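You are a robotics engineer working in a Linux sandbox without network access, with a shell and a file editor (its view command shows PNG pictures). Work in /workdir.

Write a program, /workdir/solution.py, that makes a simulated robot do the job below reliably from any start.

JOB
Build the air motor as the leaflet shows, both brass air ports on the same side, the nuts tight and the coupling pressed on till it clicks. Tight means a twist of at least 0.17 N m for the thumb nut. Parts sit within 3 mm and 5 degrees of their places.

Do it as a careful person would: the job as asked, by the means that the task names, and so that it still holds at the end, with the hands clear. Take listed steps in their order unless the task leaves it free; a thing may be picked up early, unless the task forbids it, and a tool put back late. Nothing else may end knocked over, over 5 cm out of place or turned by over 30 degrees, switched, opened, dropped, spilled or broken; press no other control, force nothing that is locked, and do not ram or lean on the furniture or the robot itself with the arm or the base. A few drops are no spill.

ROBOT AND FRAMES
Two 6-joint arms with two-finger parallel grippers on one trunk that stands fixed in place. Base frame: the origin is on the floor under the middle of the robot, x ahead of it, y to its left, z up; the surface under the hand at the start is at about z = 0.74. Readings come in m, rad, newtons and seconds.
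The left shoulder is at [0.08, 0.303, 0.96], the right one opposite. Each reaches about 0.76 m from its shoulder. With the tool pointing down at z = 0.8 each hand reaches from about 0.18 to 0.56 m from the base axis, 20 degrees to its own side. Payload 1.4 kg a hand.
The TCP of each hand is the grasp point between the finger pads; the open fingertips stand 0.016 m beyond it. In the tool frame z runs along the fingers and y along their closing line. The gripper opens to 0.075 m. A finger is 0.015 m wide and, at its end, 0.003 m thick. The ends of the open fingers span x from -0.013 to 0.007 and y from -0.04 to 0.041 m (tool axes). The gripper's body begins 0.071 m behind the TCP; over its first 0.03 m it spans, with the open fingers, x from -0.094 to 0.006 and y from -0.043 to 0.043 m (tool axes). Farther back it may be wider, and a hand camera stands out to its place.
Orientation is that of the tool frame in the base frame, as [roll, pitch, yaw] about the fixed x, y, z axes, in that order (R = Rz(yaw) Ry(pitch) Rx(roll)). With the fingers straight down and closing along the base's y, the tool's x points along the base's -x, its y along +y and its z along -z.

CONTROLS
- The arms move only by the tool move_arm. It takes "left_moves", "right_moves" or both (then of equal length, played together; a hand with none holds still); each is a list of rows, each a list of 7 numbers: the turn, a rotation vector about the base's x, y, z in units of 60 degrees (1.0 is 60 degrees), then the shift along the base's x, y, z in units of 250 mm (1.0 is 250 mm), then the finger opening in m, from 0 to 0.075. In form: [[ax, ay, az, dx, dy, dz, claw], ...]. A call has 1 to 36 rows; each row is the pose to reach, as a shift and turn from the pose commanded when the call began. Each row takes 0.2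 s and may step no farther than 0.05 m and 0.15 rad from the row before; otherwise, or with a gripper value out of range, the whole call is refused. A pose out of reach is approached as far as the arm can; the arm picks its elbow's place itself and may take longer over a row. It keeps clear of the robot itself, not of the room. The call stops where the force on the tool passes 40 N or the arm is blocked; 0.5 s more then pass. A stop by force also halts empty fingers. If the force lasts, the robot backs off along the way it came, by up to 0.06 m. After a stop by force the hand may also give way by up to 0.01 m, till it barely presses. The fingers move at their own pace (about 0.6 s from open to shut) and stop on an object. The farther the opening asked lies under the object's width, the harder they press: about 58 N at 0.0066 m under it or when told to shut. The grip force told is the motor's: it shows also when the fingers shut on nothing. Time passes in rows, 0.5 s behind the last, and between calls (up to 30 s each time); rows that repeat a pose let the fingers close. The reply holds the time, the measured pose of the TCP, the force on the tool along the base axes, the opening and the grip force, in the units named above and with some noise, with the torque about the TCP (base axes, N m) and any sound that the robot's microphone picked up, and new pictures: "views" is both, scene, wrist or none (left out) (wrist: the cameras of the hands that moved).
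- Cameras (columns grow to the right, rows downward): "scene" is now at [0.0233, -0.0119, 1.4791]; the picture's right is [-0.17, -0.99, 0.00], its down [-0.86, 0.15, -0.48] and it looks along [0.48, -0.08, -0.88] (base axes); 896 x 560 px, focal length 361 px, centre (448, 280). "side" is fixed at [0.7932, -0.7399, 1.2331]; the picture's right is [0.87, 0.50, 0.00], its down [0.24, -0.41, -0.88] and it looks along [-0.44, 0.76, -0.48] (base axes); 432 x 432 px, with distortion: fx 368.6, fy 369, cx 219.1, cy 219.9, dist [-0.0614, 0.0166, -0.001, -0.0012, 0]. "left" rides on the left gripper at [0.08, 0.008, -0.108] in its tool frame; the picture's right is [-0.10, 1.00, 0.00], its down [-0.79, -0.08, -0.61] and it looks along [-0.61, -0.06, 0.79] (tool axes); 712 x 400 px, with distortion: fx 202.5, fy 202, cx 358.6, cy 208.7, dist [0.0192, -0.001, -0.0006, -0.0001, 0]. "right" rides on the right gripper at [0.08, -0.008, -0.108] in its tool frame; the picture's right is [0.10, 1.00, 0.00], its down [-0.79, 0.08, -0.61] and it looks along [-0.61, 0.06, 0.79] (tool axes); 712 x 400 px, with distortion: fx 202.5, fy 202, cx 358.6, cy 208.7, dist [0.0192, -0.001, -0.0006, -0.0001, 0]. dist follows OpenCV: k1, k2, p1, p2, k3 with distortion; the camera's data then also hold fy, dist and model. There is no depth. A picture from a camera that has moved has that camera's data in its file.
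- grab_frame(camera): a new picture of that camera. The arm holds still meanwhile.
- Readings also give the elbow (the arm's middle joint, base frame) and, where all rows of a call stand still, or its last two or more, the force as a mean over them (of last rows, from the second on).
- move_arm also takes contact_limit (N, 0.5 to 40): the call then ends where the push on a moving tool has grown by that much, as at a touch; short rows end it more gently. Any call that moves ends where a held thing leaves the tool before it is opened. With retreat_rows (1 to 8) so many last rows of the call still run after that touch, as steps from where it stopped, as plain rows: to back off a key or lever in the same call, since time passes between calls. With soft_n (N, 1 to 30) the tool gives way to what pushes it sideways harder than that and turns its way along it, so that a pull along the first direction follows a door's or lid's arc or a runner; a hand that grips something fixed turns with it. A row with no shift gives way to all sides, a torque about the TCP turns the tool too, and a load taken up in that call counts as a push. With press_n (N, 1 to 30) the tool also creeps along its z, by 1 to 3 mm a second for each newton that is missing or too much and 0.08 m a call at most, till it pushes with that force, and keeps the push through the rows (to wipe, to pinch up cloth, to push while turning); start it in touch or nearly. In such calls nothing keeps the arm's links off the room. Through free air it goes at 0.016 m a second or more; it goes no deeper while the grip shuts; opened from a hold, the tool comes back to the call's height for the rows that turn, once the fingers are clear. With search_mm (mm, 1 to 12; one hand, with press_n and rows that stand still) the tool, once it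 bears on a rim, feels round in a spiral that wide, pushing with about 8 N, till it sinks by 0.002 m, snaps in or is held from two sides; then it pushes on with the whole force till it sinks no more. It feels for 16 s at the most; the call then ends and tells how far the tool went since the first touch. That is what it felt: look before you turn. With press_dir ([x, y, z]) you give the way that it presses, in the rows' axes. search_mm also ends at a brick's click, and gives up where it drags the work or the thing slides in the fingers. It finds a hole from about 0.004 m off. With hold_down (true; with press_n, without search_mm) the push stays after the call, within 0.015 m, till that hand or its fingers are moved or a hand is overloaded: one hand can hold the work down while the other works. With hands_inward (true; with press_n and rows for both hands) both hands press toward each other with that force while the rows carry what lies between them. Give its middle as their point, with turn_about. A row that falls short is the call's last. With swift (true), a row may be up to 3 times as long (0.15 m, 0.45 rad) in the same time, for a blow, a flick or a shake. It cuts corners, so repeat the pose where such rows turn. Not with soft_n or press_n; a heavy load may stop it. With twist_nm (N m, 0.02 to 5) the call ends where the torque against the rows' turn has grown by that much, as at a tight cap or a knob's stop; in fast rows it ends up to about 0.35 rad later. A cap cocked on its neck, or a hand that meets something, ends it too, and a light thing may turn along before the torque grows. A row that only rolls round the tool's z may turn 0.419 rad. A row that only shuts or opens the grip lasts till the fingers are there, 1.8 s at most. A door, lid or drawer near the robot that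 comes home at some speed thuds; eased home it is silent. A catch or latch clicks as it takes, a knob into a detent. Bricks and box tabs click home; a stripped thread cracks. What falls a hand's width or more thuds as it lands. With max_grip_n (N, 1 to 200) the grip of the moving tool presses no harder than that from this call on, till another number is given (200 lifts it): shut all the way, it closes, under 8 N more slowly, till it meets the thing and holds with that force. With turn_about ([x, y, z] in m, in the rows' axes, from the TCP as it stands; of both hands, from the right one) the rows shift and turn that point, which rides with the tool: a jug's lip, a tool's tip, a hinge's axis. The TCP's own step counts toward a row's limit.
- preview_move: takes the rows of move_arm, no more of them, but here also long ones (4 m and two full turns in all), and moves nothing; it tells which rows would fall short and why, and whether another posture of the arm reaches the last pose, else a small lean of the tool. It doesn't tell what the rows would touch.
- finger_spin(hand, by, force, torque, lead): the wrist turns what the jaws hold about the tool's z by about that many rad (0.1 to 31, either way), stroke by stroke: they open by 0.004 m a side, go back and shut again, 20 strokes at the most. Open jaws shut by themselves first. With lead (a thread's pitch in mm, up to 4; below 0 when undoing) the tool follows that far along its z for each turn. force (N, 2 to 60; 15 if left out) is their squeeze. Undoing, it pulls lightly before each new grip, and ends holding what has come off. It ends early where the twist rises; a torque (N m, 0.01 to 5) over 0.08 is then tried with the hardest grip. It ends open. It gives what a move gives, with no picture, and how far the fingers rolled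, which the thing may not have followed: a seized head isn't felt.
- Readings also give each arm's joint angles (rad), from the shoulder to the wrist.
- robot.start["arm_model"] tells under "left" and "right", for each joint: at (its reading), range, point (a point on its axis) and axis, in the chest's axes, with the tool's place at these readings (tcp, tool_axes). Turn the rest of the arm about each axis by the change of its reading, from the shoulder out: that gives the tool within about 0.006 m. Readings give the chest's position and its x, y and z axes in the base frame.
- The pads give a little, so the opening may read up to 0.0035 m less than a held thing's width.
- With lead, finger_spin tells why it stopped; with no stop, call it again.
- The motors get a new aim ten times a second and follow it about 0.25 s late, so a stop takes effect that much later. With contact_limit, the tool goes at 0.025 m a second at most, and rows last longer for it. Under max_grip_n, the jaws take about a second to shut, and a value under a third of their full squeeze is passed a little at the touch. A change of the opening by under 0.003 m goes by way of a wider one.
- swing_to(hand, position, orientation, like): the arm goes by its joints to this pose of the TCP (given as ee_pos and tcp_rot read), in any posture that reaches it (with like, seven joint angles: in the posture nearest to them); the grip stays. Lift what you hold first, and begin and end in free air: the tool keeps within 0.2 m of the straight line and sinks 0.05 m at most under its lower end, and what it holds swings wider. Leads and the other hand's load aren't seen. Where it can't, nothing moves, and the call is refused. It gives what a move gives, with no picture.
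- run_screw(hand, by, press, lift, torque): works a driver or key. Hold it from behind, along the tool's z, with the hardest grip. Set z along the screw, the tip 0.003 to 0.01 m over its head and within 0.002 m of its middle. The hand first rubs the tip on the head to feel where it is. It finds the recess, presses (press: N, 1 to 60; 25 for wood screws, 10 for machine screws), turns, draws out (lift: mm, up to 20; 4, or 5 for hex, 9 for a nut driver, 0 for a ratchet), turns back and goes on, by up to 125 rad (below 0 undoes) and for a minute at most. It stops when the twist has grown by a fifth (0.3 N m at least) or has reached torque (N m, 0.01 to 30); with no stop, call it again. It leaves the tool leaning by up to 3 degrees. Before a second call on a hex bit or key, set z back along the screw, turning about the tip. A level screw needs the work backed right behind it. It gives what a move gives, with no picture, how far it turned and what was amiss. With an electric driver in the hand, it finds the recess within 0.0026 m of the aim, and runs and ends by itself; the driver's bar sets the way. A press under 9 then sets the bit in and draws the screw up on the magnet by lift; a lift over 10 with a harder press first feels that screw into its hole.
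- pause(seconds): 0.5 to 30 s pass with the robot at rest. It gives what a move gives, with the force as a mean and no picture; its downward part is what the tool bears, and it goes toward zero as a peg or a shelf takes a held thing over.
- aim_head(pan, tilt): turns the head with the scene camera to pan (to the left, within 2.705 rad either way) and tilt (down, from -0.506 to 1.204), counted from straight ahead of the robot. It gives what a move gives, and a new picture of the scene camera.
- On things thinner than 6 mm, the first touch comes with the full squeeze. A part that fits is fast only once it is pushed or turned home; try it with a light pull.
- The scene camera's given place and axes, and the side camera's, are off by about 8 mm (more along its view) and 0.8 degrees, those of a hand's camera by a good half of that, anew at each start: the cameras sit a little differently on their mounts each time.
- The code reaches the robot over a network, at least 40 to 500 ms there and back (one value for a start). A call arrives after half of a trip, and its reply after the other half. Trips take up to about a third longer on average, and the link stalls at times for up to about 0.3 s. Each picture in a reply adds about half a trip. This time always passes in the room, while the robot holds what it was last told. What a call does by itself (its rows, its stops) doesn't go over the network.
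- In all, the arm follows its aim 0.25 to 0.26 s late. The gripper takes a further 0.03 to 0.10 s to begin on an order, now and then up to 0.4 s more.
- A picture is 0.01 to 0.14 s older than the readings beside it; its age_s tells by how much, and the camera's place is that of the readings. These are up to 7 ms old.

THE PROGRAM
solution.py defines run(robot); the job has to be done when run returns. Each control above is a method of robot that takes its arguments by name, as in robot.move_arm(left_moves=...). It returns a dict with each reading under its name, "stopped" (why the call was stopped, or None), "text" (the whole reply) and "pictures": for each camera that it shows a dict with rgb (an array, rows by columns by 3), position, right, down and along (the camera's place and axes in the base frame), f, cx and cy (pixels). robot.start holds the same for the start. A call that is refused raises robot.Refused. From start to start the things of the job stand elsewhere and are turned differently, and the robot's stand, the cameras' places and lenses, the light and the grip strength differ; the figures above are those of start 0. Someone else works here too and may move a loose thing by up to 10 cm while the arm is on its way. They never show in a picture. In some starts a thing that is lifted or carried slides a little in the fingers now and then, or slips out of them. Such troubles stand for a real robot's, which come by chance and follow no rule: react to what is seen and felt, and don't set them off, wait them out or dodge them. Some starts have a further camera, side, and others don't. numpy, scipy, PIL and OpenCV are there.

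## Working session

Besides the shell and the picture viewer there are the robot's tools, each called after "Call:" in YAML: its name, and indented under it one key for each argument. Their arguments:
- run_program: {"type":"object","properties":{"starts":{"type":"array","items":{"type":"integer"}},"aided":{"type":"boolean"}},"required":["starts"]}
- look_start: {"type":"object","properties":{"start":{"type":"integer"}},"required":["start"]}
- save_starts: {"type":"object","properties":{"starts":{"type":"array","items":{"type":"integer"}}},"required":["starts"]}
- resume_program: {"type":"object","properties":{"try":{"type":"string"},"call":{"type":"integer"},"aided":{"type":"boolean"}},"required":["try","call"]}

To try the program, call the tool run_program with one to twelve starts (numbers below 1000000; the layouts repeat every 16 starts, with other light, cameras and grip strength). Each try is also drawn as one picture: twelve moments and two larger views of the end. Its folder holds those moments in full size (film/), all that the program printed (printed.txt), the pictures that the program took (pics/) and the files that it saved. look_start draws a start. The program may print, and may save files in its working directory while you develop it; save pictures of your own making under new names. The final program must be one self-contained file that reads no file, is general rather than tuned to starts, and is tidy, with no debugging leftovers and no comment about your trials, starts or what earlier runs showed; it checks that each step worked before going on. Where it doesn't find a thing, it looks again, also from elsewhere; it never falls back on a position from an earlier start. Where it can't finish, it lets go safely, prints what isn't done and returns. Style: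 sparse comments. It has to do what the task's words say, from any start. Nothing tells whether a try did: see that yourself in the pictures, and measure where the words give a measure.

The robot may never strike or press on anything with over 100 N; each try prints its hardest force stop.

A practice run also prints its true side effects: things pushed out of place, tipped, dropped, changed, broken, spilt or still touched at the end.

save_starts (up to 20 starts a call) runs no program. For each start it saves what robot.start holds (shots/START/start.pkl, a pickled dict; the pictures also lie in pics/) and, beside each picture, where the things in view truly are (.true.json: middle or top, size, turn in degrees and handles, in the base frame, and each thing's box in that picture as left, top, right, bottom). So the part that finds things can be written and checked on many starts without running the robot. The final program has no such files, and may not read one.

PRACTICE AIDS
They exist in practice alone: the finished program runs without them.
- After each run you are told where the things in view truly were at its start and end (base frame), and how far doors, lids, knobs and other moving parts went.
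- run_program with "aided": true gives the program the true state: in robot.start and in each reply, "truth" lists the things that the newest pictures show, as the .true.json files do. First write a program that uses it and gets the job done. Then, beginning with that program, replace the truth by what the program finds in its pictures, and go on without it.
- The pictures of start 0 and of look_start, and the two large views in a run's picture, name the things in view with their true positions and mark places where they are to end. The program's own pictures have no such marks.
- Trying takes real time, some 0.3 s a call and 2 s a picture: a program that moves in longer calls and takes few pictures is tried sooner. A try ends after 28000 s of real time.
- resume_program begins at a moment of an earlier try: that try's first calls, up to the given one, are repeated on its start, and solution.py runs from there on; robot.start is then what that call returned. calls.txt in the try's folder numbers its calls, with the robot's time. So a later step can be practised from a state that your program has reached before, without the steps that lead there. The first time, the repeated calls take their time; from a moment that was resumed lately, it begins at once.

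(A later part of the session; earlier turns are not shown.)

```bash
cd /workdir && sed -n '/STEP the lower bearing/,/STEP the cylinder/p' runs/038_start53/dev.log | grep -v "^Trace\|^  File\|^    [a-z]" | cut -c1-230 | head -120
```

```text
  48  122.9 STEP the lower bearing
  48  122.9 PICK bearing left 1.68 [524.5, 347.6, 786.6] yaw -180.0 lean 180.0 [340.5, -0.6, 772.5] yaw 89.8 lean 180.0
  50  130.8   look l 1.8s bear 0.83/0.49/0 bear* 0.80/0.57/0 nut 0.92/0.81/2 nut 0.90/0.82/0  | dbea [-0.1, -0.9, -0.5, 0.1, 0.1, -0.2] Ebe[-0.3, 2.4, 0.1] z26-34
  53  135.2   look l 0.5s bear 0.75/0.47/0 bear* 0.70/0.53/0 nut 0.92/0.83/0 nut 0.89/0.83/0  | dbea [0.1, 0.2, 0.3, 0.0, -0.0, -0.0] Ebe[-0.5, 2.7, 0.1] z26-34
  57  140.6   look l 2.6s bear* 0.72/0.53/3 bear 0.74/0.46/2 nut 0.92/0.84/2 nut 0.90/0.84/0  | dbea [-0.1, 0.7, -0.1, 0.0, 0.0, 0.1] Ebe[-0.5, 2.9, 0.2] z26-34
  57  140.6   at grip [-0.1, -0.0, -1.4]
  60  144.8   look l 0.6s bear 0.75/0.47/0 bear* 0.74/0.54/0 nut 0.92/0.83/1 nut 0.88/0.84/0  | dbea [-0.1, -0.3, 0.2, -0.0, 0.0, -0.1] Ebe[-0.6, 3.1, 0.2] z26-34
  64  150.3   look l 1.8s bear* 0.70/0.53/2 bear 0.75/0.46/1 nut 0.91/0.83/2 nut 0.89/0.84/0  | dbea [0.4, 0.4, 0.4, 0.0, -0.1, 0.1] Ebe[-0.6, 3.2, 0.2] z26-34
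  64  150.3   at grip [-0.6, 0.0, 1.1]
  65  152.9   closed bearing 0.0245
  67  154.6   look l 1.4s bear 0.75/0.47/0 bear* 0.84/0.51/2 nut 0.90/0.83/0 nut 0.88/0.83/0  | dbea [-0.5, 0.1, -0.2, -0.0, 0.4, -0.0] Ebe[-0.5, 3.3, 0.6] z47-55
  69  161.6   look l 1.3s bear* 0.84/0.49/0 nut 0.92/0.87/0 base* 0.87/0.61/0 vane 0.77/0.45/5 vane 0.90/0.75/0  | dbea [0.0, -0.0, -0.0, 0.0, -0.0, -0.0] Ebe[-1.9, 4.2, 0.6] z100-108 Eba[-2.0, 4.0, 0.0] z0-82 y-0
  73  168.0   look l 2.0s base* 0.85/0.37/2 bear* 0.66/0.31/1 vane 0.83/0.40/3 vane 0.96/0.74/2 vane 0.96/0.77/1  | dbea [-0.0, -0.0, -0.0, 0.0, -0.1, -0.0] Ebe[-1.7, 5.0, 0.7] z20-28 Eba[-2.2, 4.1, 0.0] z0-82 y-0
  75  172.5   lined up [0.6, -0.8, 1.4] read-cmd [-1.4, 0.9, 0.4] F [-1.7, 0.8, 0.7] Tq [0.02, -0.01, 0.01] gap 0.0245
  76  174.4   lower bearing 4.0 [0.3, -0.2, 6.0] read-cmd [-0.9, 0.9, 3.1] F [-2.7, 1.0, 0.9] Tq [-0.05, -0.03, 0.0] gap 0.0245
  77  179.5   wiggle 2.0 [0.2, 0.0, 5.8] read-cmd [1.5, -1.2, 6.3] F [-1.3, 0.4, 2.7] Tq [0.02, 0.03, -0.01] gap 0.0245
  78  184.6   wiggle 4.0 [0.1, 0.3, 5.9] read-cmd [1.2, -1.3, 6.4] F [-0.3, 0.4, 2.3] Tq [0.09, -0.02, -0.01] gap 0.0245
  82  189.0   look l 3.0s base* 0.84/0.37/1 bear* 0.67/0.31/0 vane 0.81/0.41/2 vane 0.95/0.74/2 vane 0.95/0.77/1  | dbea [-0.2, -0.0, -0.0, -0.0, -0.0, 0.0] Ebe[-2.4, 4.6, 1.3] z19-27 Eba[-2.5, 4.3, 0.0] z0-82 y-0
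  84  193.3   lined up [0.1, -0.1, 0.7] read-cmd [-0.4, -0.4, 1.1] F [-0.4, 0.4, -0.2] Tq [-0.03, 0.03, -0.02] gap 0.0245
  85  195.2   lower bearing 4.0 [0.2, 0.1, 6.1] read-cmd [-0.5, -0.2, 3.6] F [0.0, -0.6, 2.1] Tq [-0.02, 0.0, -0.01] gap 0.0245
  86  200.2   wiggle 2.0 [0.6, 0.0, 6.1] read-cmd [2.2, -1.6, 6.6] F [-2.1, 2.0, 1.7] Tq [0.04, -0.04, -0.03] gap 0.0244
  87  205.3   wiggle 4.0 [0.4, 0.1, 6.1] read-cmd [2.1, -2.0, 6.6] F [-0.4, 2.2, 2.9] Tq [0.02, 0.01, -0.01] gap 0.0244
  91  209.7   look l 0.5s base* 0.85/0.38/1 bear* 0.71/0.31/0 vane 0.81/0.41/4 vane 0.95/0.74/0 vane 0.96/0.77/0  | dbea [0.2, -0.0, 0.0, -0.0, -0.8, 0.0] Ebe[-2.3, 5.1, 1.0] z20-28 Eba[-2.6, 4.4, 0.0] z0-82 y-1
  93  213.9   lined up [-0.0, -0.9, 1.4] read-cmd [0.6, 0.5, 0.3] F [-1.6, 2.4, 0.6] Tq [-0.02, -0.01, 0.01] gap 0.0244
  94  215.5   lower bearing 4.0 [-0.4, 0.1, 7.4] read-cmd [0.5, -0.2, 4.4] F [0.2, -0.2, 2.1] Tq [0.02, 0.01, 0.0] gap 0.0244
  95  220.7   wiggle 2.0 [0.2, 0.3, 6.1] read-cmd [2.8, -1.5, 6.6] F [-0.7, 0.1, 3.6] Tq [0.0, 0.05, -0.01] gap 0.0244
  96  225.8   wiggle 4.0 [0.5, 0.2, 6.0] read-cmd [2.9, -1.1, 6.5] F [-1.8, 2.2, 2.8] Tq [0.04, 0.03, -0.02] gap 0.0244
  96  225.8 TROUBLE Trouble('the bearing does not go in') 
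  96  225.8 CHECKPOINT 96 trouble
 100  235.9   look h 1.8s cyli* 0.92/0.79/0 plat* 0.92/0.84/0 bear* 0.80/0.57/0 base* 0.84/0.78/0 nut* 0.79/0.63/0 roto* 0.85/0.31/0 nut* 0.82/0.61/0 coup* 0.86/0.47/0 vane 0.81/0.57/0 bear 0.92/0.66/0 vane* 0.83/0.03/0 vane* 0.83
 100  235.9 PICK bearing left 3.54 [242.5, 442.6, 949.4] yaw 179.8 lean 179.9 [339.8, -0.9, 771.3] yaw 89.4 lean 179.5
 102  242.7   look l 1.5s bear* 0.83/0.49/0 nut 0.91/0.88/0 base* 0.87/0.60/0 vane 0.78/0.44/4 vane 0.89/0.76/0  | dbea [0.0, 0.0, 0.0, 0.0, 0.5, -0.0] Ebe[-3.0, 4.7, 1.1] z95-103 Eba[-2.6, 4.1, 0.0] z0-82 y-1
 106  249.0   look l 0.6s base* 0.85/0.37/2 bear* 0.72/0.30/1 vane 0.82/0.42/3 vane 0.96/0.75/0 vane 0.96/0.77/0  | dbea [-0.0, -0.0, 0.0, -0.0, -0.1, 0.0] Ebe[-2.7, 4.6, 1.2] z20-28 Eba[-2.5, 4.2, 0.0] z0-82 y-1
 108  253.2   lined up [-0.4, 0.3, -0.4] read-cmd [0.6, -0.1, 1.8] F [-0.9, 1.2, 0.6] Tq [0.04, 0.03, -0.01] gap 0.0244
 109  255.1   lower bearing 4.0 [0.1, 0.0, 6.2] read-cmd [0.3, 0.2, 3.8] F [-0.9, 0.9, 1.3] Tq [-0.05, 0.01, -0.02] gap 0.0244
 110  260.1   wiggle 2.0 [0.6, -0.6, 6.1] read-cmd [3.4, -1.2, 6.6] F [0.6, -0.9, 2.4] Tq [0.03, -0.02, -0.02] gap 0.0244
 111  265.2   wiggle 4.0 [1.0, -0.7, 6.0] read-cmd [3.6, -0.7, 6.5] F [-1.0, 0.9, 3.1] Tq [0.06, 0.02, -0.02] gap 0.0244
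 115  269.6   look l 0.5s base* 0.84/0.37/1 bear* 0.68/0.30/1 vane 0.82/0.41/2 vane 0.97/0.75/0 vane 0.96/0.77/0  | dbea [-0.3, -0.0, -0.0, -0.0, 0.2, 0.0] Ebe[-2.3, 5.3, 1.0] z19-27 Eba[-2.3, 4.4, 0.0] z0-82 y0
 117  273.9   lined up [0.3, -0.4, 0.0] read-cmd [1.5, -0.5, 1.5] F [-0.1, 0.7, -0.2] Tq [0.0, 0.04, -0.01] gap 0.0244
 118  275.8   lower bearing 4.0 [0.8, 0.1, 6.3] read-cmd [1.5, 0.1, 3.8] F [1.1, -1.1, 2.2] Tq [0.04, 0.01, -0.02] gap 0.0244
 119  280.8   wiggle 2.0 [1.0, 0.3, 6.0] read-cmd [3.7, -1.7, 6.5] F [-1.1, 1.9, 2.7] Tq [0.01, 0.03, -0.01] gap 0.0244
 120  285.9   wiggle 4.0 [1.2, 0.1, 6.1] read-cmd [4.0, -1.4, 6.5] F [2.6, -1.8, 1.8] Tq [0.01, 0.05, -0.05] gap 0.0244
 124  290.2   look l 1.2s base* 0.85/0.37/1 bear* 0.70/0.33/0 vane 0.83/0.41/1 vane 0.96/0.74/1 vane 0.95/0.77/0  | dbea [0.1, -0.0, 0.1, 0.0, -0.5, 0.0] Ebe[-3.0, 4.6, 0.8] z20-28 Eba[-2.6, 4.7, 0.0] z0-82 y-0
 126  294.8   lined up [0.1, -0.5, -0.6] read-cmd [0.7, -0.1, 1.5] F [-0.8, 0.9, 0.8] Tq [0.04, 0.02, 0.02] gap 0.0244
 127  296.7   lower bearing 4.0 [0.2, 0.2, 6.2] read-cmd [0.5, -0.1, 3.4] F [-0.6, 0.1, 2.0] Tq [-0.08, -0.02, 0.01] gap 0.0244
 128  301.8   wiggle 2.0 [0.6, -0.1, 5.8] read-cmd [3.4, -1.6, 6.3] F [-1.2, 2.3, 1.8] Tq [0.04, 0.0, -0.02] gap 0.0244
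 129  306.9   wiggle 4.0 [0.4, -0.1, 5.9] read-cmd [3.4, -1.8, 6.4] F [-0.4, 0.8, 2.3] Tq [0.02, 0.01, -0.03] gap 0.0244
 129  306.9 TROUBLE Trouble('the bearing does not go in') 
 129  306.9 CHECKPOINT 129 trouble
 132  315.5   look l 1.3s plat 0.79/0.88/1 bear 0.92/0.40/0 bear* 0.81/0.49/0 base 0.89/0.47/0  | dbea [0.0, 0.0, 0.0, -0.0, 0.4, 0.0] Ebe[-2.4, 4.9, 0.4] z23-31
 135  319.8   look l 0.9s plat 0.81/0.87/2 bear 0.92/0.37/1 bear* 0.73/0.49/0 base 0.89/0.45/0  | dbea [-0.0, -0.0, 0.0, -0.0, -0.0, -0.0] Ebe[-2.3, 4.9, 1.3] z3-11
 137  323.8   set down [-1.6, -0.1, -0.7] read-cmd [3.3, 1.1, 1.2] F [1.5, -0.7, 2.4] Tq [0.04, -0.06, -0.01] gap 0.0245
 141  328.2   look l 0.5s plat 0.82/0.89/0 bear* 0.73/0.55/0 bear 0.93/0.40/2 base 0.90/0.48/0  | dbea [0.4, 0.0, 0.4, -0.0, -0.0, 0.2] Ebe[-1.7, 4.4, 0.0] z0-8
 143  334.9   look h 1.3s cyli* 0.92/0.79/0 plat* 0.92/0.84/0 bear* 0.84/0.30/1 bear* 0.79/0.57/0 base* 0.84/0.76/1 nut* 0.81/0.63/0 roto* 0.86/0.32/0 nut* 0.81/0.61/0 coup* 0.86/0.47/0 vane 0.82/0.58/0 bear 0.92/0.67/0 vane* 0.83
 146  342.3   look l 1.1s plat 0.81/0.87/0 bear 0.79/0.53/0 base 0.89/0.50/0 bear 0.89/0.49/0 coup 0.84/0.59/0 
 146  342.3   look l 0.5s bear* 0.79/0.53/0  | dbea [-0.2, 0.0, 0.1, -1.7, 1.0, 0.0] Ebe[-1.8, 4.4, 0.1] z0-8
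 148  347.3   look l 1.3s cyli 0.95/0.89/0 bear 0.86/0.41/0 bear 0.89/0.46/0 nut 0.90/0.77/0 roto 0.75/0.33/1 
 148  347.3   look l 0.4s bear* 0.89/0.40/0  | dbea [0.2, 0.3, -0.4, 0.8, 0.4, 0.0] Ebe[-1.5, 4.4, -0.7] z0-8
 148  347.3   bearing [362.5, 240.5, 739.3] yaw 0.0 lean 0.9
 148  347.3 PICK bearing left 2.14 [359.8, 241.7, 760.4] yaw 150.0 lean 160.0 [340.2, 3.5, 772.5] yaw 88.4 lean 159.9
 150  353.5   look l 2.0s plat 0.88/0.85/1 bear* 0.80/0.48/0 bear 0.92/0.38/0 base 0.88/0.42/0  | dbea [0.6, 0.2, 0.1, -0.0, -0.1, 0.2] Ebe[-1.7, 4.3, -0.0] z0-8
 153  358.0   look l 0.9s plat 0.89/0.84/1 bear* 0.82/0.41/0 bear 0.91/0.32/1 base 0.93/0.28/0  | dbea [0.0, -0.2, 0.3, 0.0, -0.0, -0.1] Ebe[-1.7, 4.4, -0.0] z0-8
 157  363.4   look l 1.3s plat 0.89/0.84/0 bear* 0.72/0.38/0 base 0.93/0.26/0 roto 0.65/0.42/1  | dbea [0.1, -0.2, 0.1, 0.0, 0.0, -0.0] Ebe[-1.7, 4.7, -0.0] z0-8
 157  363.4   at grip [-0.3, -1.0, 1.6]
 160  367.8   look l 0.4s plat 0.88/0.83/3 bear* 0.79/0.43/1 bear 0.91/0.33/1 base 0.93/0.29/1  | dbea [-0.1, -0.8, -0.0, -0.0, 0.0, -0.1] Ebe[-1.7, 4.6, -0.0] z0-8
 164  373.1   look l 0.5s plat 0.91/0.84/2 bear* 0.73/0.38/1 base 0.94/0.25/0 roto 0.63/0.42/4  | dbea [0.2, 0.5, 0.2, 0.0, 0.0, 0.1] Ebe[-1.7, 4.8, -0.0] z0-8
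 164  373.1   at grip [1.4, -0.4, 1.6]
 165  375.5   closed bearing 0.0246
 167  377.2   look l 1.5s plat 0.90/0.84/0 bear 0.91/0.34/1 bear* 0.81/0.37/0 base 0.92/0.30/0  | dbea [0.1, -0.1, 0.1, -0.0, -0.0, 0.0] Ebe[-1.9, 4.9, -0.2] z23-31
 169  383.8   look l 0.7s bear* 0.80/0.41/0 base* 0.85/0.57/0 nut 0.92/0.91/1 vane 0.83/0.47/1 vane 0.96/0.74/1  | dbea [0.0, -0.0, 0.0, -0.1, -0.1, 0.0] Ebe[-2.6, 4.1, 0.5] z95-103 t1 Eba[-2.2, 4.8, 0.0] z0-82 y-1
 173  390.3   look l 0.5s base* 0.83/0.38/2 bear* 0.77/0.26/0 vane 0.84/0.37/1 vane 0.94/0.73/0 vane 0.97/0.76/0  | dbea [-0.0, -0.0, -0.0, -0.0, -0.0, 0.0] Ebe[-2.3, 4.5, 0.3] z20-28 Eba[-2.2, 4.9, 0.0] z0-82 y-1
 175  394.5   lined up [-0.3, -0.6, -0.6] read-cmd [1.2, -0.2, 0.4] F [-3.0, 2.3, 0.8] Tq [0.02, -0.02, 0.03] gap 0.0246
 176  396.4   lower bearing 4.0 [0.6, -0.1, 7.8] read-cmd [1.2, 0.1, 4.0] F [0.6, -1.1, 3.0] Tq [0.08, 0.04, 0.01] gap 0.0246
 177  401.5   wiggle 2.0 [-0.4, 0.1, 7.7] read-cmd [3.7, -4.4, 8.4] F [0.1, 0.1, 3.2] Tq [0.02, 0.08, -0.04] gap 0.0246
 178  406.6   wiggle 4.0 [-4.5, -1.9, 7.4] read-cmd [5.5, -8.2, 8.2] F [-0.5, 0.7, 3.7] Tq [0.01, 0.04, -0.06] gap 0.0246
 182  410.9   look l 1.8s base* 0.82/0.37/0 bear* 0.74/0.26/0 vane 0.83/0.37/1 vane 0.95/0.72/2 vane 0.97/0.75/0  | dbea [-0.0, 0.0, -0.1, -0.1, -0.2, 0.0] Ebe[-2.9, 4.4, -0.4] z20-28 Eba[-2.1, 4.9, 0.0] z0-82 y-1
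 184  415.3   lined up [0.5, -1.3, 1.5] read-cmd [-0.1, 0.8, 0.7] F [-0.2, 1.2, 0.6] Tq [-0.04, 0.03, 0.0] gap 0.0246
 185  417.2   lower bearing 4.0 [-0.9, -0.6, 7.8] read-cmd [0.7, -0.6, 5.3] F [-0.9, 0.3, 0.9] Tq [0.02, 0.07, -0.01] gap 0.0246
 186  422.3   wiggle 2.0 [-4.0, -2.4, 7.4] read-cmd [5.1, -7.3, 8.3] F [0.4, -0.7, 3.0] Tq [0.01, 0.07, -0.02] gap 0.0246
 187  427.4   wiggle 4.0 [-3.8, -3.9, 7.6] read-cmd [6.6, -7.1, 8.5] F [1.1, -1.2, 3.5] Tq [0.01, 0.07, -0.06] gap 0.0246
 191  431.7   look l 3.0s base* 0.84/0.37/1 bear* 0.77/0.25/0 vane 0.83/0.37/2 vane 0.95/0.74/3 vane 0.97/0.75/1  | dbea [-0.0, 0.0, -0.0, 0.1, 0.1, 0.0] Ebe[-2.1, 4.6, -0.2] z20-28 Eba[-2.0, 4.8, 0.0] z0-82 y-1
 193  436.0   lined up [0.5, -1.6, 0.5] read-cmd [0.1, 1.3, 0.5] F [-1.4, 1.4, 0.8] Tq [0.03, 0.01, 0.0] gap 0.0246
 194  437.9   lower bearing 4.0 [0.8, 0.8, 7.7] read-cmd [-0.4, 1.3, 4.4] F [-1.5, 1.7, 3.4] Tq [0.0, 0.01, -0.02] gap 0.0246
 195  443.0   wiggle 2.0 [-1.7, -0.4, 7.6] read-cmd [3.6, -4.8, 8.3] F [0.2, -0.4, 4.0] Tq [0.06, 0.04, 0.01] gap 0.0246
 196  448.1   wiggle 4.0 [-3.7, -2.4, 7.5] read-cmd [5.5, -6.5, 8.3] F [-0.8, -0.8, 2.9] Tq [0.02, 0.03, 0.0] gap 0.0246
 196  448.1 TROUBLE Trouble('the bearing does not go in') 
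 196  448.1 CHECKPOINT 196 trouble
 200  458.3   look h 2.9s cyli* 0.92/0.79/0 plat* 0.92/0.85/0 bear* 0.80/0.57/0 base* 0.85/0.77/0 nut* 0.79/0.63/0 roto* 0.84/0.32/0 nut* 0.81/0.61/0 coup* 0.86/0.46/0 vane 0.83/0.57/0 bear 0.91/0.66/0 vane* 0.84/0.03/0 vane* 0.83
 203  466.2   look l 0.6s plat 0.88/0.85/0 bear 0.89/0.35/1 bear* 0.82/0.38/0 base 0.91/0.32/1  | dbea [-0.0, 0.0, 0.1, 0.2, 0.3, -0.0] Ebe[-1.9, 3.9, 0.4] z24-32
 206  470.3   look l 1.8s plat 0.91/0.85/0 bear* 0.79/0.37/1 roto 0.67/0.40/3 base 0.93/0.27/0  | dbea [-0.1, 0.0, 0.0, 0.1, 0.3, -0.0] Ebe[-1.8, 4.9, 0.4] z5-13
 208  474.7   set down [-0.3, -0.5, -0.1] read-cmd [0.7, 1.9, 1.4] F [0.8, 0.4, 3.6] Tq [-0.07, 0.07, -0.07] gap 0.0246
 212  479.1   look l 0.8s plat 0.89/0.85/0 bear* 0.80/0.45/0 bear 0.91/0.35/0 base 0.91/0.32/0  | dbea [0.3, -0.1, 0.1, -0.0, -0.0, -0.0] Ebe[-1.7, 4.8, -0.0] z0-8
 212  479.1 PICK bearing left 3.14 [357.8, 243.3, 760.4] yaw 149.9 lean 160.0 [340.5, 3.6, 772.5] yaw 88.4 lean 159.9
 214  482.9   look l 1.0s plat 0.87/0.85/1 bear* 0.79/0.47/0 bear 0.91/0.38/1 base 0.88/0.41/0  | dbea [0.1, 0.4, 0.1, 0.0, -0.0, 0.1] Ebe[-1.7, 4.9, -0.0] z0-8
 217  487.3   look l 1.8s plat 0.90/0.85/0 bear* 0.78/0.42/0 bear 0.91/0.32/1 base 0.93/0.28/0  | dbea [0.2, -0.1, -0.1, 0.0, 0.0, 0.0] Ebe[-1.6, 4.9, -0.0] z0-8
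 221  492.7   look l 0.6s plat 0.90/0.85/11 bear* 0.72/0.38/1 roto 0.65/0.41/1 base 0.94/0.25/1  | dbea [-0.5, -0.7, 0.3, -0.0, 0.1, -0.1] Ebe[-1.6, 5.0, -0.0] z0-8
 221  492.7   at grip [0.6, 0.3, 1.2]
 222  495.2   closed bearing 0.0245
 224  496.9   look l 0.6s plat 0.89/0.85/0 bear 0.90/0.34/0 bear* 0.79/0.37/0 base 0.91/0.32/1  | dbea [0.2, -0.1, 0.2, 0.0, -0.0, -0.0] Ebe[-1.9, 4.4, 0.2] z22-30
 226  503.2   look l 0.4s bear* 0.81/0.40/0 base* 0.86/0.57/0 nut 0.92/0.91/1 vane 0.86/0.47/1 vane 0.95/0.80/0  | dbea [0.0, -0.0, 0.0, -0.0, -0.1, 0.0] Ebe[-2.4, 4.2, 0.3] z96-104 Eba[-2.2, 4.7, 0.0] z0-82 y-1
 230  509.4   look l 1.0s base* 0.85/0.39/2 bear* 0.79/0.25/0 vane 0.84/0.37/2 vane 0.95/0.74/1 vane 0.97/0.76/0  | dbea [-0.0, -0.0, -0.0, -0.0, -0.0, 0.0] Ebe[-2.7, 4.3, 0.7] z20-28 Eba[-2.1, 4.6, 0.0] z0-82 y-1
 232  513.5   lined up [-0.0, 0.9, 0.4] read-cmd [1.8, -0.1, 0.3] F [0.9, 0.6, 0.7] Tq [-0.02, 0.05, 0.02] gap 0.0245
 233  515.3   lower bearing 4.0 [-0.6, 0.1, 7.2] read-cmd [1.6, -0.2, 3.7] F [0.9, 0.1, 2.7] Tq [0.02, 0.07, -0.04] gap 0.0245
 234  520.4   wiggle 2.0 [0.4, -0.6, 7.1] read-cmd [5.0, -2.9, 7.8] F [-0.5, 0.1, 3.4] Tq [0.04, 0.12, -0.06] gap 0.0245
 235  525.6   wiggle 4.0 [0.1, -0.4, 7.0] read-cmd [4.9, -3.0, 7.7] F [0.1, 0.6, 4.3] Tq [0.07, 0.15, -0.02] gap 0.0245
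 239  530.0   look l 0.4s base* 0.84/0.39/1 bear* 0.77/0.26/0 vane 0.85/0.36/2 vane 0.97/0.73/0 vane 0.97/0.76/0  | dbea [0.0, -0.0, -0.0, -0.2, -0.3, 0.0] Ebe[-1.8, 4.7, 0.5] z19-27 Eba[-1.8, 4.8, 0.0] z0-82 y-1
 241  534.1   lined up [1.2, -0.3, 0.6] read-cmd [0.3, 0.6, 0.7] F [-1.2, 1.0, 0.2] Tq [-0.02, 0.04, 0.0] gap 0.0245
 242  536.0   lower bearing 4.0 [0.5, 1.0, 7.1] read-cmd [-0.1, 1.0, 4.1] F [-1.8, 2.4, 1.9] Tq [0.02, 0.02, 0.0] gap 0.0245
 243  541.0   wiggle 2.0 [0.1, -0.1, 7.1] read-cmd [3.8, -2.9, 7.9] F [1.3, -0.1, 3.8] Tq [0.09, 0.15, -0.02] gap 0.0245
 244  546.2   wiggle 4.0 [-0.7, 0.1, 6.9] read-cmd [3.6, -3.8, 7.7] F [0.3, -0.6, 3.3] Tq [0.05, 0.04, 0.0] gap 0.0245
 248  550.6   look l 1.2s base* 0.83/0.39/0 bear* 0.77/0.24/0 vane 0.86/0.38/1 vane 0.97/0.74/1 vane 0.97/0.76/0  | dbea [-0.0, 0.0, 0.0, 0.0, 0.0, 0.0] Ebe[-2.2, 5.0, 0.1] z21-29 Eba[-1.8, 4.8, 0.0] z0-82 y-1
 250  555.0   lined up [0.8, -0.2, 0.4] read-cmd [1.2, -0.3, 1.0] F [-0.6, 0.8, -1.1] Tq [0.03, 0.05, -0.01] gap 0.0245
 251  556.8   lower bearing 4.0 [0.1, 0.8, 7.2] read-cmd [0.8, -0.2, 4.4] F [0.9, -0.7, 2.7] Tq [0.07, 0.06, 0.01] gap 0.0245
 252  561.9   wiggle 2.0 [0.0, -0.3, 7.0] read-cmd [4.6, -3.8, 7.7] F [1.0, -0.8, 2.0] Tq [0.1, 0.13, -0.06] gap 0.0245
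 253  567.0   wiggle 4.0 [-0.2, -0.5, 6.8] read-cmd [4.7, -4.1, 7.6] F [0.7, 0.3, 3.2] Tq [0.05, 0.12, -0.03] gap 0.0245
 253  567.0 TROUBLE Trouble('the bearing does not go in') 
 253  567.0 CHECKPOINT 253 trouble
 253  567.0 FAILED Traceback (most recent call last):
                       ~~~~~~~~~~~^^^^^^^
    ~~~~^^^^^^^^^^^^
```

```bash
cd /workdir; ls; wc -l src/*; cat src/j_job.py
```

```text
__pycache__
dev
pics
runs
shots
solution.py
src
src_033
src_037
src_old0
src_old1
start0
w
   178 src/a_geom.py
   224 src/b_shapes.py
   218 src/c_vision.py
   116 src/d_filter.py
   217 src/e_scene.py
   123 src/e_sweep.py
   230 src/f_arm.py
   113 src/g_grasp.py
   202 src/h_bench.py
   236 src/i_hands.py
   471 src/j_job.py
    19 src/k_run.py
  2347 total
# ---------------------------------------------------------------- the job

class Seat:
    """Where a kind of part belongs on another. Heights are over that place, in mm: the part first meets something at
    `entry`, is lowered by `stages`, and may be left under `enough`. It ends with the given play (mm, degrees)."""

    def __init__(self, kind, on, place, entry, stages, enough, play, tilts=(-15, 30), turn=0.0, headings=AROUND):
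        self.kind, self.on, self.rel, self.play = kind, on, pose(rz(turn), np.array(place) * MM), spread(*play)
        self.entry, self.stages, self.enough = entry * MM, np.array(stages) * MM, enough * MM
        self.tilts, self.headings, self.rise = tilts, headings, self.entry - self.stages[-1] + 0.02
        self.thing = self.arm = self.hold = self.turn = None

    def pose(self):
        return self.on.pose() @ self.rel

    def targets(self):
        turns = np.arange(0, 2 * np.pi - 0.01, SHAPES[self.kind].period or 2 * np.pi)
        return spun([shifted(self.pose(), UP * self.stages[-1])], turns)

    def over(self, height, offset=(0, 0), turn=0.0):
        """The tool's pose that holds the part at a height. The rotor keeps to the middle of the bore till it is low."""
        T = self.pose() @ self.turn @ pose(rz(turn), [*offset, height]) @ inv(self.thing.rel)
        return shifted(T, self.on.pose()[:3, 1] * 0.002 * ramp(height, 0.01, 0.013) * (self.kind == "rotor"))

    def height(self):
        return (inv(self.pose()) @ self.thing.pose())[2, 3]

    def filled(self):
        """Whether the part has got there and is out of the fingers."""
        return bool(self.thing) and self.thing is not self.arm.held \
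            and norm((inv(self.pose()) @ self.thing.pose())[:2, 3]) < 0.006


PITCH, LEAD_IN, TIGHT = 1 * MM, 6 * MM, 0.44
ROLL_STIFFNESS = 7.0
TRIES = 6


class Job(Hands):
    # ------------------------------------------------------------ lowering a part into its seat

    def loose(self, kind):
        return min((t for t in self.scene.all(kind) if t not in self.built),
                   key=lambda t: (t.parent is self.world, t is not self.sought, norm(t.pose()[:2, 3] - [0.3, 0])))

    def see_both(self, arm):
        marks = self.landmarks(arm.held)
        if not set(self.see_held(arm, *marks, watch=self.base)) & set(marks):
            self.sought = self.base
            raise Trouble("the motor is not where it was")

    def carry_to(self, seat):
        seat.thing = None
        plan = self.fetch(self.loose(seat.kind), seat.targets, seat.rise, seat.tilts, seat.headings)
        seat.thing, seat.arm, seat.hold = plan.thing, plan.arm, plan.target @ plan.hold
        seat.turn = pose(rz(heading(inv(seat.pose()) @ plan.target)))
        T = seat.over(seat.entry + 0.02)
        plan.arm.other.park()
        plan.arm.travel([T, *plan.arm.raised(T, self.motor_top() + 0.012)][-1])
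        self.see_both(plan.arm)

    def line_up(self, seat):
        """Brings the part to rest just over the opening."""
        arm = seat.arm
        for _ in range(3):
            arm.line(seat.over(seat.entry + 0.016))
            arm.trim = -STICK * UP
            arm.sink(seat.over(seat.entry + 0.009), 0.8)
            arm.sink(seat.over(seat.entry + 0.005), 0.6)
            self.see_both(arm)
            if norm(arm.miss(seat.over(seat.entry + 0.005))) < 0.003:
                break
        arm.sink(seat.over(seat.entry + 0.003), 0.5)
        arm.sink(seat.over(seat.entry + 0.0015), 0.5)
        note("  lined up", mm(arm.miss(seat.over(seat.entry + 0.0015))), state(arm))

    def wiggle(self, arm, at, radius, turn, push):
        """Pushes down while circling and twisting about the pose at(offset, turn), which frees a part from a chamfer."""
        angles = np.arange(19) * np.pi / 3
        radii = radius * np.minimum(angles / (2 * np.pi), 1) * np.minimum((angles[-1] - angles) / 3, 1)
        poses = [at(r * rz(a)[:2, 0], turn * np.sin(a * 2 / 3)) for a, r in zip(angles, radii)]
        self.base.loosen(spread([0.7, 0.7, 0], [0, 0, 1]))
        arm.follow([shifted(T, arm.trim * [1, 1, 0]) for T in poses], push=push)

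    def lower(self, seat, height):
        """Lets the part down to a height. Says whether it got there."""
        arm, near = seat.arm, height + min(0.002, 0.4 * (seat.enough - seat.stages[-1]))
        arm.sink(seat.over(height), step=0.003)
        note("  lower", seat.kind, mm(height), mm((inv(seat.pose()) @ seat.thing.pose())[:3, 3]), state(arm))
        for radius, goal in ((0.002, near), (0.004, max(near, seat.enough))):
            if seat.height() > goal:
                self.wiggle(arm, lambda *way: seat.over(height, *way), radius, (1.5 if seat.thing.shape.period else 6) * DEG, 2)
                note("  wiggle", mm(radius), mm((inv(seat.pose()) @ seat.thing.pose())[:3, 3]), state(arm))
        return seat.height() < height + 0.002

    def insert(self, seat):
        """Fetches a part and lowers it as far as it goes. It stays in the fingers."""
        self.carry_to(seat)
        for _ in range(3):
            self.line_up(seat)
            for height in seat.stages:
                if not self.lower(seat, height):
                    break
            if seat.height() < seat.enough:
                return
            seat.thing.loosen(spread([0.4, 0, 0.4], [0, 1.5, 0]), seat.arm.pose())
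        raise Trouble("the %s does not go in" % seat.kind)

    def leave(self, seat):
        self.release(seat.arm, seat.arm.grip.narrow)
        self.lift(seat.arm, 0.03)

    def assume(self, seat, height=0.0):
        """Takes it that the part is at a height over its seat."""
        seat.thing.reset(seat.on, seat.rel @ pose(None, UP * height), seat.play)
        if seat.thing not in self.built:
            self.built.append(seat.thing)

    def inspect(self, arm, seat, height=0.0):
        """How far the part stands over that height, as a hand's camera sees it; infinite if it is not there."""
        thing, cocks = seat.thing, seat.kind == "bearing"
        if not arm or norm(arm.pose()[:3, 3] - seat.pose()[:3, 3]) > 0.16:
            arm = self.peek(seat.pose()[:3, 3], 0 if arm else 40 * DEG)
        self.assume(seat, height)
        self.base.loosen(spread([0.7, 0.7, 0], [0, 0, 0.7]))
        thing.loosen(spread([0.2, 0.2, 4], [6, 6, 0] if cocks else [1.5, 1.5, 0]))
        found = arm.look(thing, *self.landmarks(thing), watch=self.base)
        rel = inv(seat.pose()) @ thing.pose()
        note("INSPECT", thing.name, thing in found, show(rel))
        return rel[2, 3] - height + cocks * thing.shape.radius * np.sin(lean(rel)) if thing in found else np.inf

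    def confirm(self, seat, most, height=0.0):
        """Makes sure that a part that was left is down in its seat. If not, it counts as loose again."""
        if self.inspect(seat.arm, seat, height) > most and self.inspect(None, seat, height) > most:
            self.sought, seat.thing = seat.thing, None
            self.built.remove(self.sought)
            self.sought.attach(self.world)
            raise Trouble("the %s is not in its seat" % seat.kind)
        self.assume(seat, height)

    def press(self, seat, axes, top, opening, force, radius=0.0):
        """Pushes with the fingertips toward the height top over a seat. Says whether they got there."""
        arm = seat.arm

        def goal(height, offset=(0, 0)):
            return pose(axes, apply(seat.pose(), [*offset, top + height]) - 0.016 * axes[:, 2])

        self.assume(seat)
        if norm(arm.miss(goal(0.022))[:2]) > 0.02:
            arm.other.park()
            arm.travel(arm.raised(goal(0), self.motor_top() + 0.025)[-1], opening)
        arm.line(goal(0.022), opening)
        arm.look(*self.landmarks(seat.thing), watch=self.base)
        arm.trim = -STICK * UP
        arm.sink(goal(0.014), 0.8)
        with suppress(Stopped):
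            arm.sink(goal(0), step=0.004)
            arm.sink(goal(0), push=force, step=0.008)
            if radius:
                self.wiggle(arm, lambda offset, _: goal(0, offset), radius, 0, force)
        down = arm.miss(goal(0))[2] > -0.0025
        note("  press", mm(arm.miss(goal(0))), state(arm))
        arm.relax()
        self.lift(arm, 0.03)
        return down

    # ------------------------------------------------------------ the steps

    def choose_site(self):
        """The motor is built where both hands reach it, its ports facing away, so that each can work at one stud."""
        def cost(spot):
            return 8 * norm(spot[:2] - [0.34, 0]) + sum(1 + 9 * ("rack" in t.name) for t in self.in_the_way(spot))

        self.site = pose(rz(np.pi / 2), min(np.array(block((0.32, 0.34, 0.36), np.linspace(-0.04, 0.04, 5), [TABLE])), key=cost))

    def in_the_way(self, spot):
        return [t for t in self.scene.things if not t.rides_on(self.base)
                and norm(apply(t.pose(), t.shape.skin)[:, :2] - spot[:2]).min() < 0.05 + 0.5 * t.shape.height]

    def place_base(self, play=1.0):
        d, tall = twist(self.site, self.base.pose()), any(t.name == "nut" for t in self.built)
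        if norm(d[:3]) > 0.03 * play or norm(d[3:]) > 20 * DEG * play:
            for spot in np.linspace(self.site[:3, 3], self.base.pose()[:3, 3], 4 if tall else 1):
                for thing in self.in_the_way(spot):
                    if "rack" not in thing.name:
                        self.set_aside(thing)
            if tall:
                self.slide_motor()
            else:
                self.set_down(self.fetch(self.base, lambda: [self.site], 0.025))
        if not self.built and self.face_port(self.base):
            raise Trouble("the port of the base is on the other side")
        self.built = self.built or [self.base]

    def slide_motor(self):
        """With nuts on it the motor is too tall to be lifted by its base, so it is slid back, or else left where it is."""
        base, start = self.base, self.base.pose()
        plan = plan_carry(self.scene, self.arms, base, [self.site], 0.025, (-15, 64), [FLANKS])
        if not plan:
            return
        arm = plan.arm
        note("SLIDE", arm.side, show(start), show(start @ plan.hold))
        self.come_to(plan)
        self.close_on(arm, base, FLANKS)
        hold = inv(base.pose()) @ arm.pose()
        try:
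            arm.follow([blend(start, self.site, t) @ hold for t in np.linspace(0, 1, 12)[1:]], step=0.01)
        finally:
            T = arm.pose() @ inv(hold)
            base.rel = pose(rz(heading(T)), [*T[:2, 3], TABLE])
            base.loosen(spread([3, 3, 0], [0, 0, 4]))
        arm.relax()
        arm.fingers(FLANKS.wide)
        self.lift(arm)
        arm.look(*self.landmarks(base), watch=base)
        self.clear_hands()

    def fit_part(self, seat):
        if not seat.filled():
            self.insert(seat)
            with suppress(Stopped):
                seat.arm.sink(seat.over(0), push=seat.arm.load + 3)
            note("  home", mm(seat.height()), state(seat.arm))
            self.leave(seat)
        self.confirm(seat, 0.003)

    def fit_bearing(self, seat):
        if not seat.filled():
            self.insert(seat)
            self.leave(seat)
        for force, radius in ((6, 0), (14, 0.0015), (20, 0.0025)):
            down = self.press(seat, tool_axes(heading(seat.hold) + np.pi), 0.008, 0.016, force, radius)
            seat.arm.fingers(0.04)
            if down and self.inspect(seat.arm, seat) < 0.0035:
                return self.assume(seat)
        self.confirm(seat, 0.003)

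    @staticmethod
    def turn_for(rotor, slot):
        """The turn of the rotor that brings a slot to the wide side of the bore."""
        return wrap((slot + 1) * np.pi / 2 - heading(rotor.rel))

    def turn_rotor(self, rotor, slot, offset=0.0):
        by = self.turn_for(rotor, slot) + offset
        if abs(by) < 8 * DEG:
            return
        plan = plan_carry(self.scene, self.arms, rotor, [rotor.pose() @ pose(rz(by))], 0.02, (0, 0), [SHAFT], sweep=by)
        if not plan:
            raise Trouble("no hand can turn the rotor")
        arm = plan.arm
        note("TURN", by / DEG, arm.side)
        self.come_to(plan)
        self.close_on(arm, rotor, SHAFT)
        hold, start = inv(rotor.pose()) @ arm.pose(), arm.pose()
        try:
            arm.follow([rotor.pose() @ pose(rz(a)) @ hold for a in np.linspace(0, by, 2 + int(abs(by) / 0.13))[1:]])
        finally:
            rotor.turn(rz(heading(arm.pose()) - heading(start)))
            rotor.loosen(spread([0.2, 0.2, 0.1], [0.3, 0.3, 3]))
            self.base.loosen(spread([0.5, 0.5, 0], [0, 0, 0.7]))
        arm.relax()
        arm.fingers(SHAFT.wide)
        self.lift(arm)
        arm.look(rotor, *self.landmarks(rotor), watch=self.base)
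        note("  rotor", show(rotor.rel))

    def fit_vane(self, seat, slot):
        rotor = seat.on

        def cost(offset):
            total, by = 2 * offset ** 2, self.turn_for(rotor, slot) + offset
            for a in (by - 5 * DEG, by + 5 * DEG):
                targets = [rotor.pose() @ pose(rz(a)) @ inv(rotor.pose()) @ T for T in seat.targets()]
                plan = total < np.inf and plan_carry(self.scene, self.arms, self.loose("vane"), targets, seat.rise, seat.tilts)
                total += plan.cost / 2 if plan else np.inf
            return total + 0.3 * (abs(by) > 8 * DEG)

        if not seat.filled():
            self.turn_rotor(rotor, slot, min(np.array([0, 20, -20, 35, -35, 48, -48]) * DEG, key=cost))
            self.insert(seat)
            self.leave(seat)
        if self.inspect(seat.arm, seat) > 0.005:
            self.press(seat, seat.hold[:3, :3], 0.042, 0.001, 3)
            self.confirm(seat, 0.005)
        self.assume(seat)

    def start_nut(self, seat):
        if not seat.filled():
            self.insert(seat)
            seat.arm.sink(seat.over(LEAD_IN), push=2)
            self.leave(seat)
        self.confirm(seat, 0.003, LEAD_IN)

    def nut_on(self, seat):
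        return seat.thing, self.left if seat.pose()[1, 3] > self.base.pose()[1, 3] else self.right

    @staticmethod
    def on_nut(nut, yaw):
        return pose(None, nut.pose()[:3, 3]) @ NUT.tool(yaw, 0)

    def roll(self, arm, nut, to, lead=0.0, **options):
        """Turns the hand round the nut's axis to a heading. Returns the reply and how far it went clockwise."""
        out = np.arctan2(*arm.outward(nut.pose())[1::-1])

        def now():
            return out + wrap(heading(arm.pose()) + np.pi - out)

        start = now()
        steps = np.linspace(start, to, 2 + int(abs(to - start) / 0.135))[1:]
        reply = arm.follow([shifted(self.on_nut(nut, a), UP * lead * (a - start) / (2 * np.pi)) for a in steps], **options)
        return reply, start - now()

    def grip_nut(self, arm, nut, yaw):
        self.roll(arm, nut, yaw)
        self.base.loosen(spread([0.7, 0.7, 0], [0, 0, 2]))
        if nut not in arm.look(nut, *self.landmarks(nut), watch=self.base):
            raise Trouble("the nut is not to be seen")
        arm.line(self.on_nut(nut, yaw))
        self.close_on(arm, nut, NUT)

    @staticmethod
    def free_nut(arm):
        arm.relax()
        arm.fingers(NUT.wide)

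    def stroke(self, arm, nut, first, last, twist_nm):
        """One turn of the nut by the fingers. Says whether the twist rose."""
        self.grip_nut(arm, nut, first)
        reply, turned = self.roll(arm, nut, last, PITCH, push=5, twist_nm=twist_nm)
        nut.rel = shifted(nut.rel, -UP * PITCH * turned / (2 * np.pi))
        nut.loosen(spread([0, 0, 0.1], 0))
        note("  stroke", round(turned / DEG), "height", mm(nut.rel[2, 3] - 0.07), state(arm))
        self.free_nut(arm)
        return bool(reply["stopped"])

    def reach_nut(self, arm, nut, yaw, alone):
        self.come_to(Plan(0, arm, nut, NUT, inv(nut.pose()) @ self.on_nut(nut, yaw), None), alone)

    def run_nut_down(self, seat):
        """Spins a nut till it is about a turn from the plate."""
        nut, arm = self.nut_on(seat)
        out = np.arctan2(*arm.outward(nut.pose())[1::-1])

        def span():
            ends = []
            for sign in (1, -1):
                ways = out + sign * np.arange(0, 125, 5) * DEG
                ends.append(ways[max(0, np.argmin([arm.reach(self.on_nut(nut, a)) > 0.09 for a in ways] + [0]) - 1)])
            return ends

        self.reach_nut(arm, nut, out, True)
        for _ in range(30):
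            first, last = span()
            spare = (nut.rel[2, 3] - 0.07 - 0.6 * MM) / PITCH * 2 * np.pi
            if spare < 0.6 or self.stroke(arm, nut, first, max(last, first - spare), 0.28):
                return self.clear_hands()
        raise Trouble("the nut does not run down")

    def hold_motor(self, arm):
        plan = plan_carry(self.scene, [arm], self.base, [self.base.pose()], 0.025, (59, 61), [FLANKS])
        if not plan:
            raise Trouble("no hand can hold the motor")
        note("HOLD", show(self.base.pose() @ plan.hold))
        self.come_to(plan)
        self.close_on(arm, self.base, FLANKS)
        arm.relax()
        self.base.loosen(spread([1.5, 1.5, 0], [0, 0, 2]))
        arm.look(*self.landmarks(self.base), watch=self.base)

    def tighten(self, seat):
        """One hand holds the motor by its flanks while the other turns the nut home."""
        nut, arm = self.nut_on(seat)
        self.hold_motor(arm.other)
        middle = wrap(heading(arm.other.pose()) + np.pi / 2, np.pi) + np.sign(SHOULDER[arm.side][1]) * 33 * DEG
        first, last = middle + 29 * DEG, middle - 29 * DEG
        self.reach_nut(arm, nut, first, False)
        for _ in range(30):
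            if self.stroke(arm, nut, first, last, 0.28) and self.pull_tight(arm, nut, first, last):
                break
        else:
            raise Trouble("the nut does not get tight")
        seated = self.inspect(arm, seat) < 0.0025
        self.clear_hands()
        if not seated:
            raise Trouble("the nut jams above the plate")

    def pull_tight(self, arm, nut, first, last):
        """Winds up the soft wrist by the angle that the wanted twist takes, till the nut follows no more."""
        self.grip_nut(arm, nut, first)
        twists, angle = [], TIGHT / ROLL_STIFFNESS + 0.9 * DEG
        while len(twists) < 30 and wrap(heading(arm.pose()) + np.pi - last) > 0:
            reply = arm.follow([self.on_nut(nut, heading(arm.pose()) + np.pi - angle)], hold=4)
            twists.append(reply[arm.side + "_torque"][2])
            note("  tight %.1f %.2f" % (heading(arm.pose()) / DEG, twists[-1]), "holder", reply[arm.other.side + "_torque"][2], "lag %.2f" % (rotvec(arm.command[:3, :3] @ arm.tool.reading[:3, :3].T)[2] / DEG))
            if len(twists) > 2 and (np.mean(twists[-2:]) > TIGHT or max(twists[-3:]) < 0.55 * TIGHT):
                break
        self.free_nut(arm)
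        return np.mean(twists[-2:]) > 0.9 * TIGHT

    def fit_coupling(self, seat):
        self.insert(seat)
        arm, clicked = seat.arm, False
        for push in np.arange(4, 32, 3):
            with suppress(Stopped):
                arm.sink(seat.over(max(0, seat.height() - 0.002)), push=push, step=0.01)
            note("  push", push, mm(seat.height()), state(arm))
            if clicked:
                break
            clicked = "snap" in arm.reply["text"] or "click" in arm.reply["text"]
        here = arm.pose()
        with suppress(Stopped):
            for share in (0.6, 0.3, 0):
                arm.follow([here], push=share * push, hold=0)
        if not clicked and seat.height() > 0.001:
            raise Trouble("the coupling did not click")
        self.release(arm, arm.grip.narrow)
        self.assume(seat)

    def steps(self):
        """The steps of the leaflet, each as its name, a method and the arguments."""
        base, rotor = self.base, self.scene.all("rotor")[0]
        yield "placing the base", self.place_base
        yield "the lower bearing", self.fit_bearing, Seat(
            "bearing", base, [0, 0, 8], 8, (4,), 5.6, ([0.15, 0.15, 0.1], 0.2), (-15, 38), headings=(0, np.pi))
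        yield "the cylinder", self.fit_part, Seat(
            "cylinder", base, [0, 0, 16], 66, (60, 48, 36, 24, 12, 4, 0), 5, ([0.4, 0.4, 0.1], [0.1, 0.1, 0.7]))
        yield "the rotor", self.fit_part, Seat(
            "rotor", base, [0, 0, 7.3], 39.5, (33, 22, 13, 10, 4, 0), 5, ([0.4, 0.4, 0.2], [0.3, 0.3, 2]), (-15, 45), np.pi / 2)
        for slot in range(4):
            a = -slot * np.pi / 2
            yield "vane %d" % (slot + 1), self.fit_vane, Seat(
                "vane", rotor, rz(a) @ [15, 0, 8.7], 39.5, (33.5, 26, 20), 28, ([1.2, 0.2, 0.3], [0.5, 1.5, 2]), (30, 65), a), slot
        for slot in (4, 5):
            yield "turning the vanes in", self.turn_rotor, rotor, slot
        yield "the end plate", self.fit_part, Seat(
            "plate", base, [0, 0, 56], 28.5, (25, 20, 12, 4, 0), 5, ([0.5, 0.5, 0.1], [0.1, 0.1, 0.9]))
        yield "the upper bearing", self.fit_bearing, Seat(
            "bearing", base, [0, 0, 62], 22.5, (17, 9.5), 16, ([0.5, 0.5, 0.1], 0.2), (-15, 45))
        nuts = [Seat("nut", base, [x, 0, 70], 12, (6.5,), 9.5, ([0.15, 0.15, 0.3], 0.1), (-15, 45)) for x in STUDS]
        for name, step in (("starting", self.start_nut), ("running down", self.run_nut_down), ("tightening", self.tighten)):
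            for number, seat in enumerate(nuts):
                yield "%s nut %d" % (name, number + 1), step, seat
        yield "the coupling", self.fit_coupling, Seat(
            "coupling", base, [0, 0, 72], 12.5, (8,), 10.5, ([0.5, 0.5, 0.3], 0.5), (0, 10))

    def prepare(self):
        for number in range(2):
            with suppress(Trouble):
                self.survey(number)
                break
        else:
            self.survey(2)
        self.choose_site()

    def attempt(self, step, *arguments):
        """Does a step. After a failure the bench is looked over, and the step is tried in another way."""
        for number in range(TRIES):
            try:
                if number:
                    self.clear_hands(GRIPS if number % 2 else ["vane"])
                    self.take_stock()
                self.place_base(0.6 if number > 1 else 1.0)
                step(*arguments)
                break
            except Exception as trouble:
                note("TROUBLE", repr(trouble), "" if isinstance(trouble, Trouble) else traceback.format_exc())
                if number == TRIES - 1:
                    raise
                for arm in self.arms:
                    arm.failures.append(arm.pose())
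        self.left.failures, self.right.failures, self.sought = [], [], None
```

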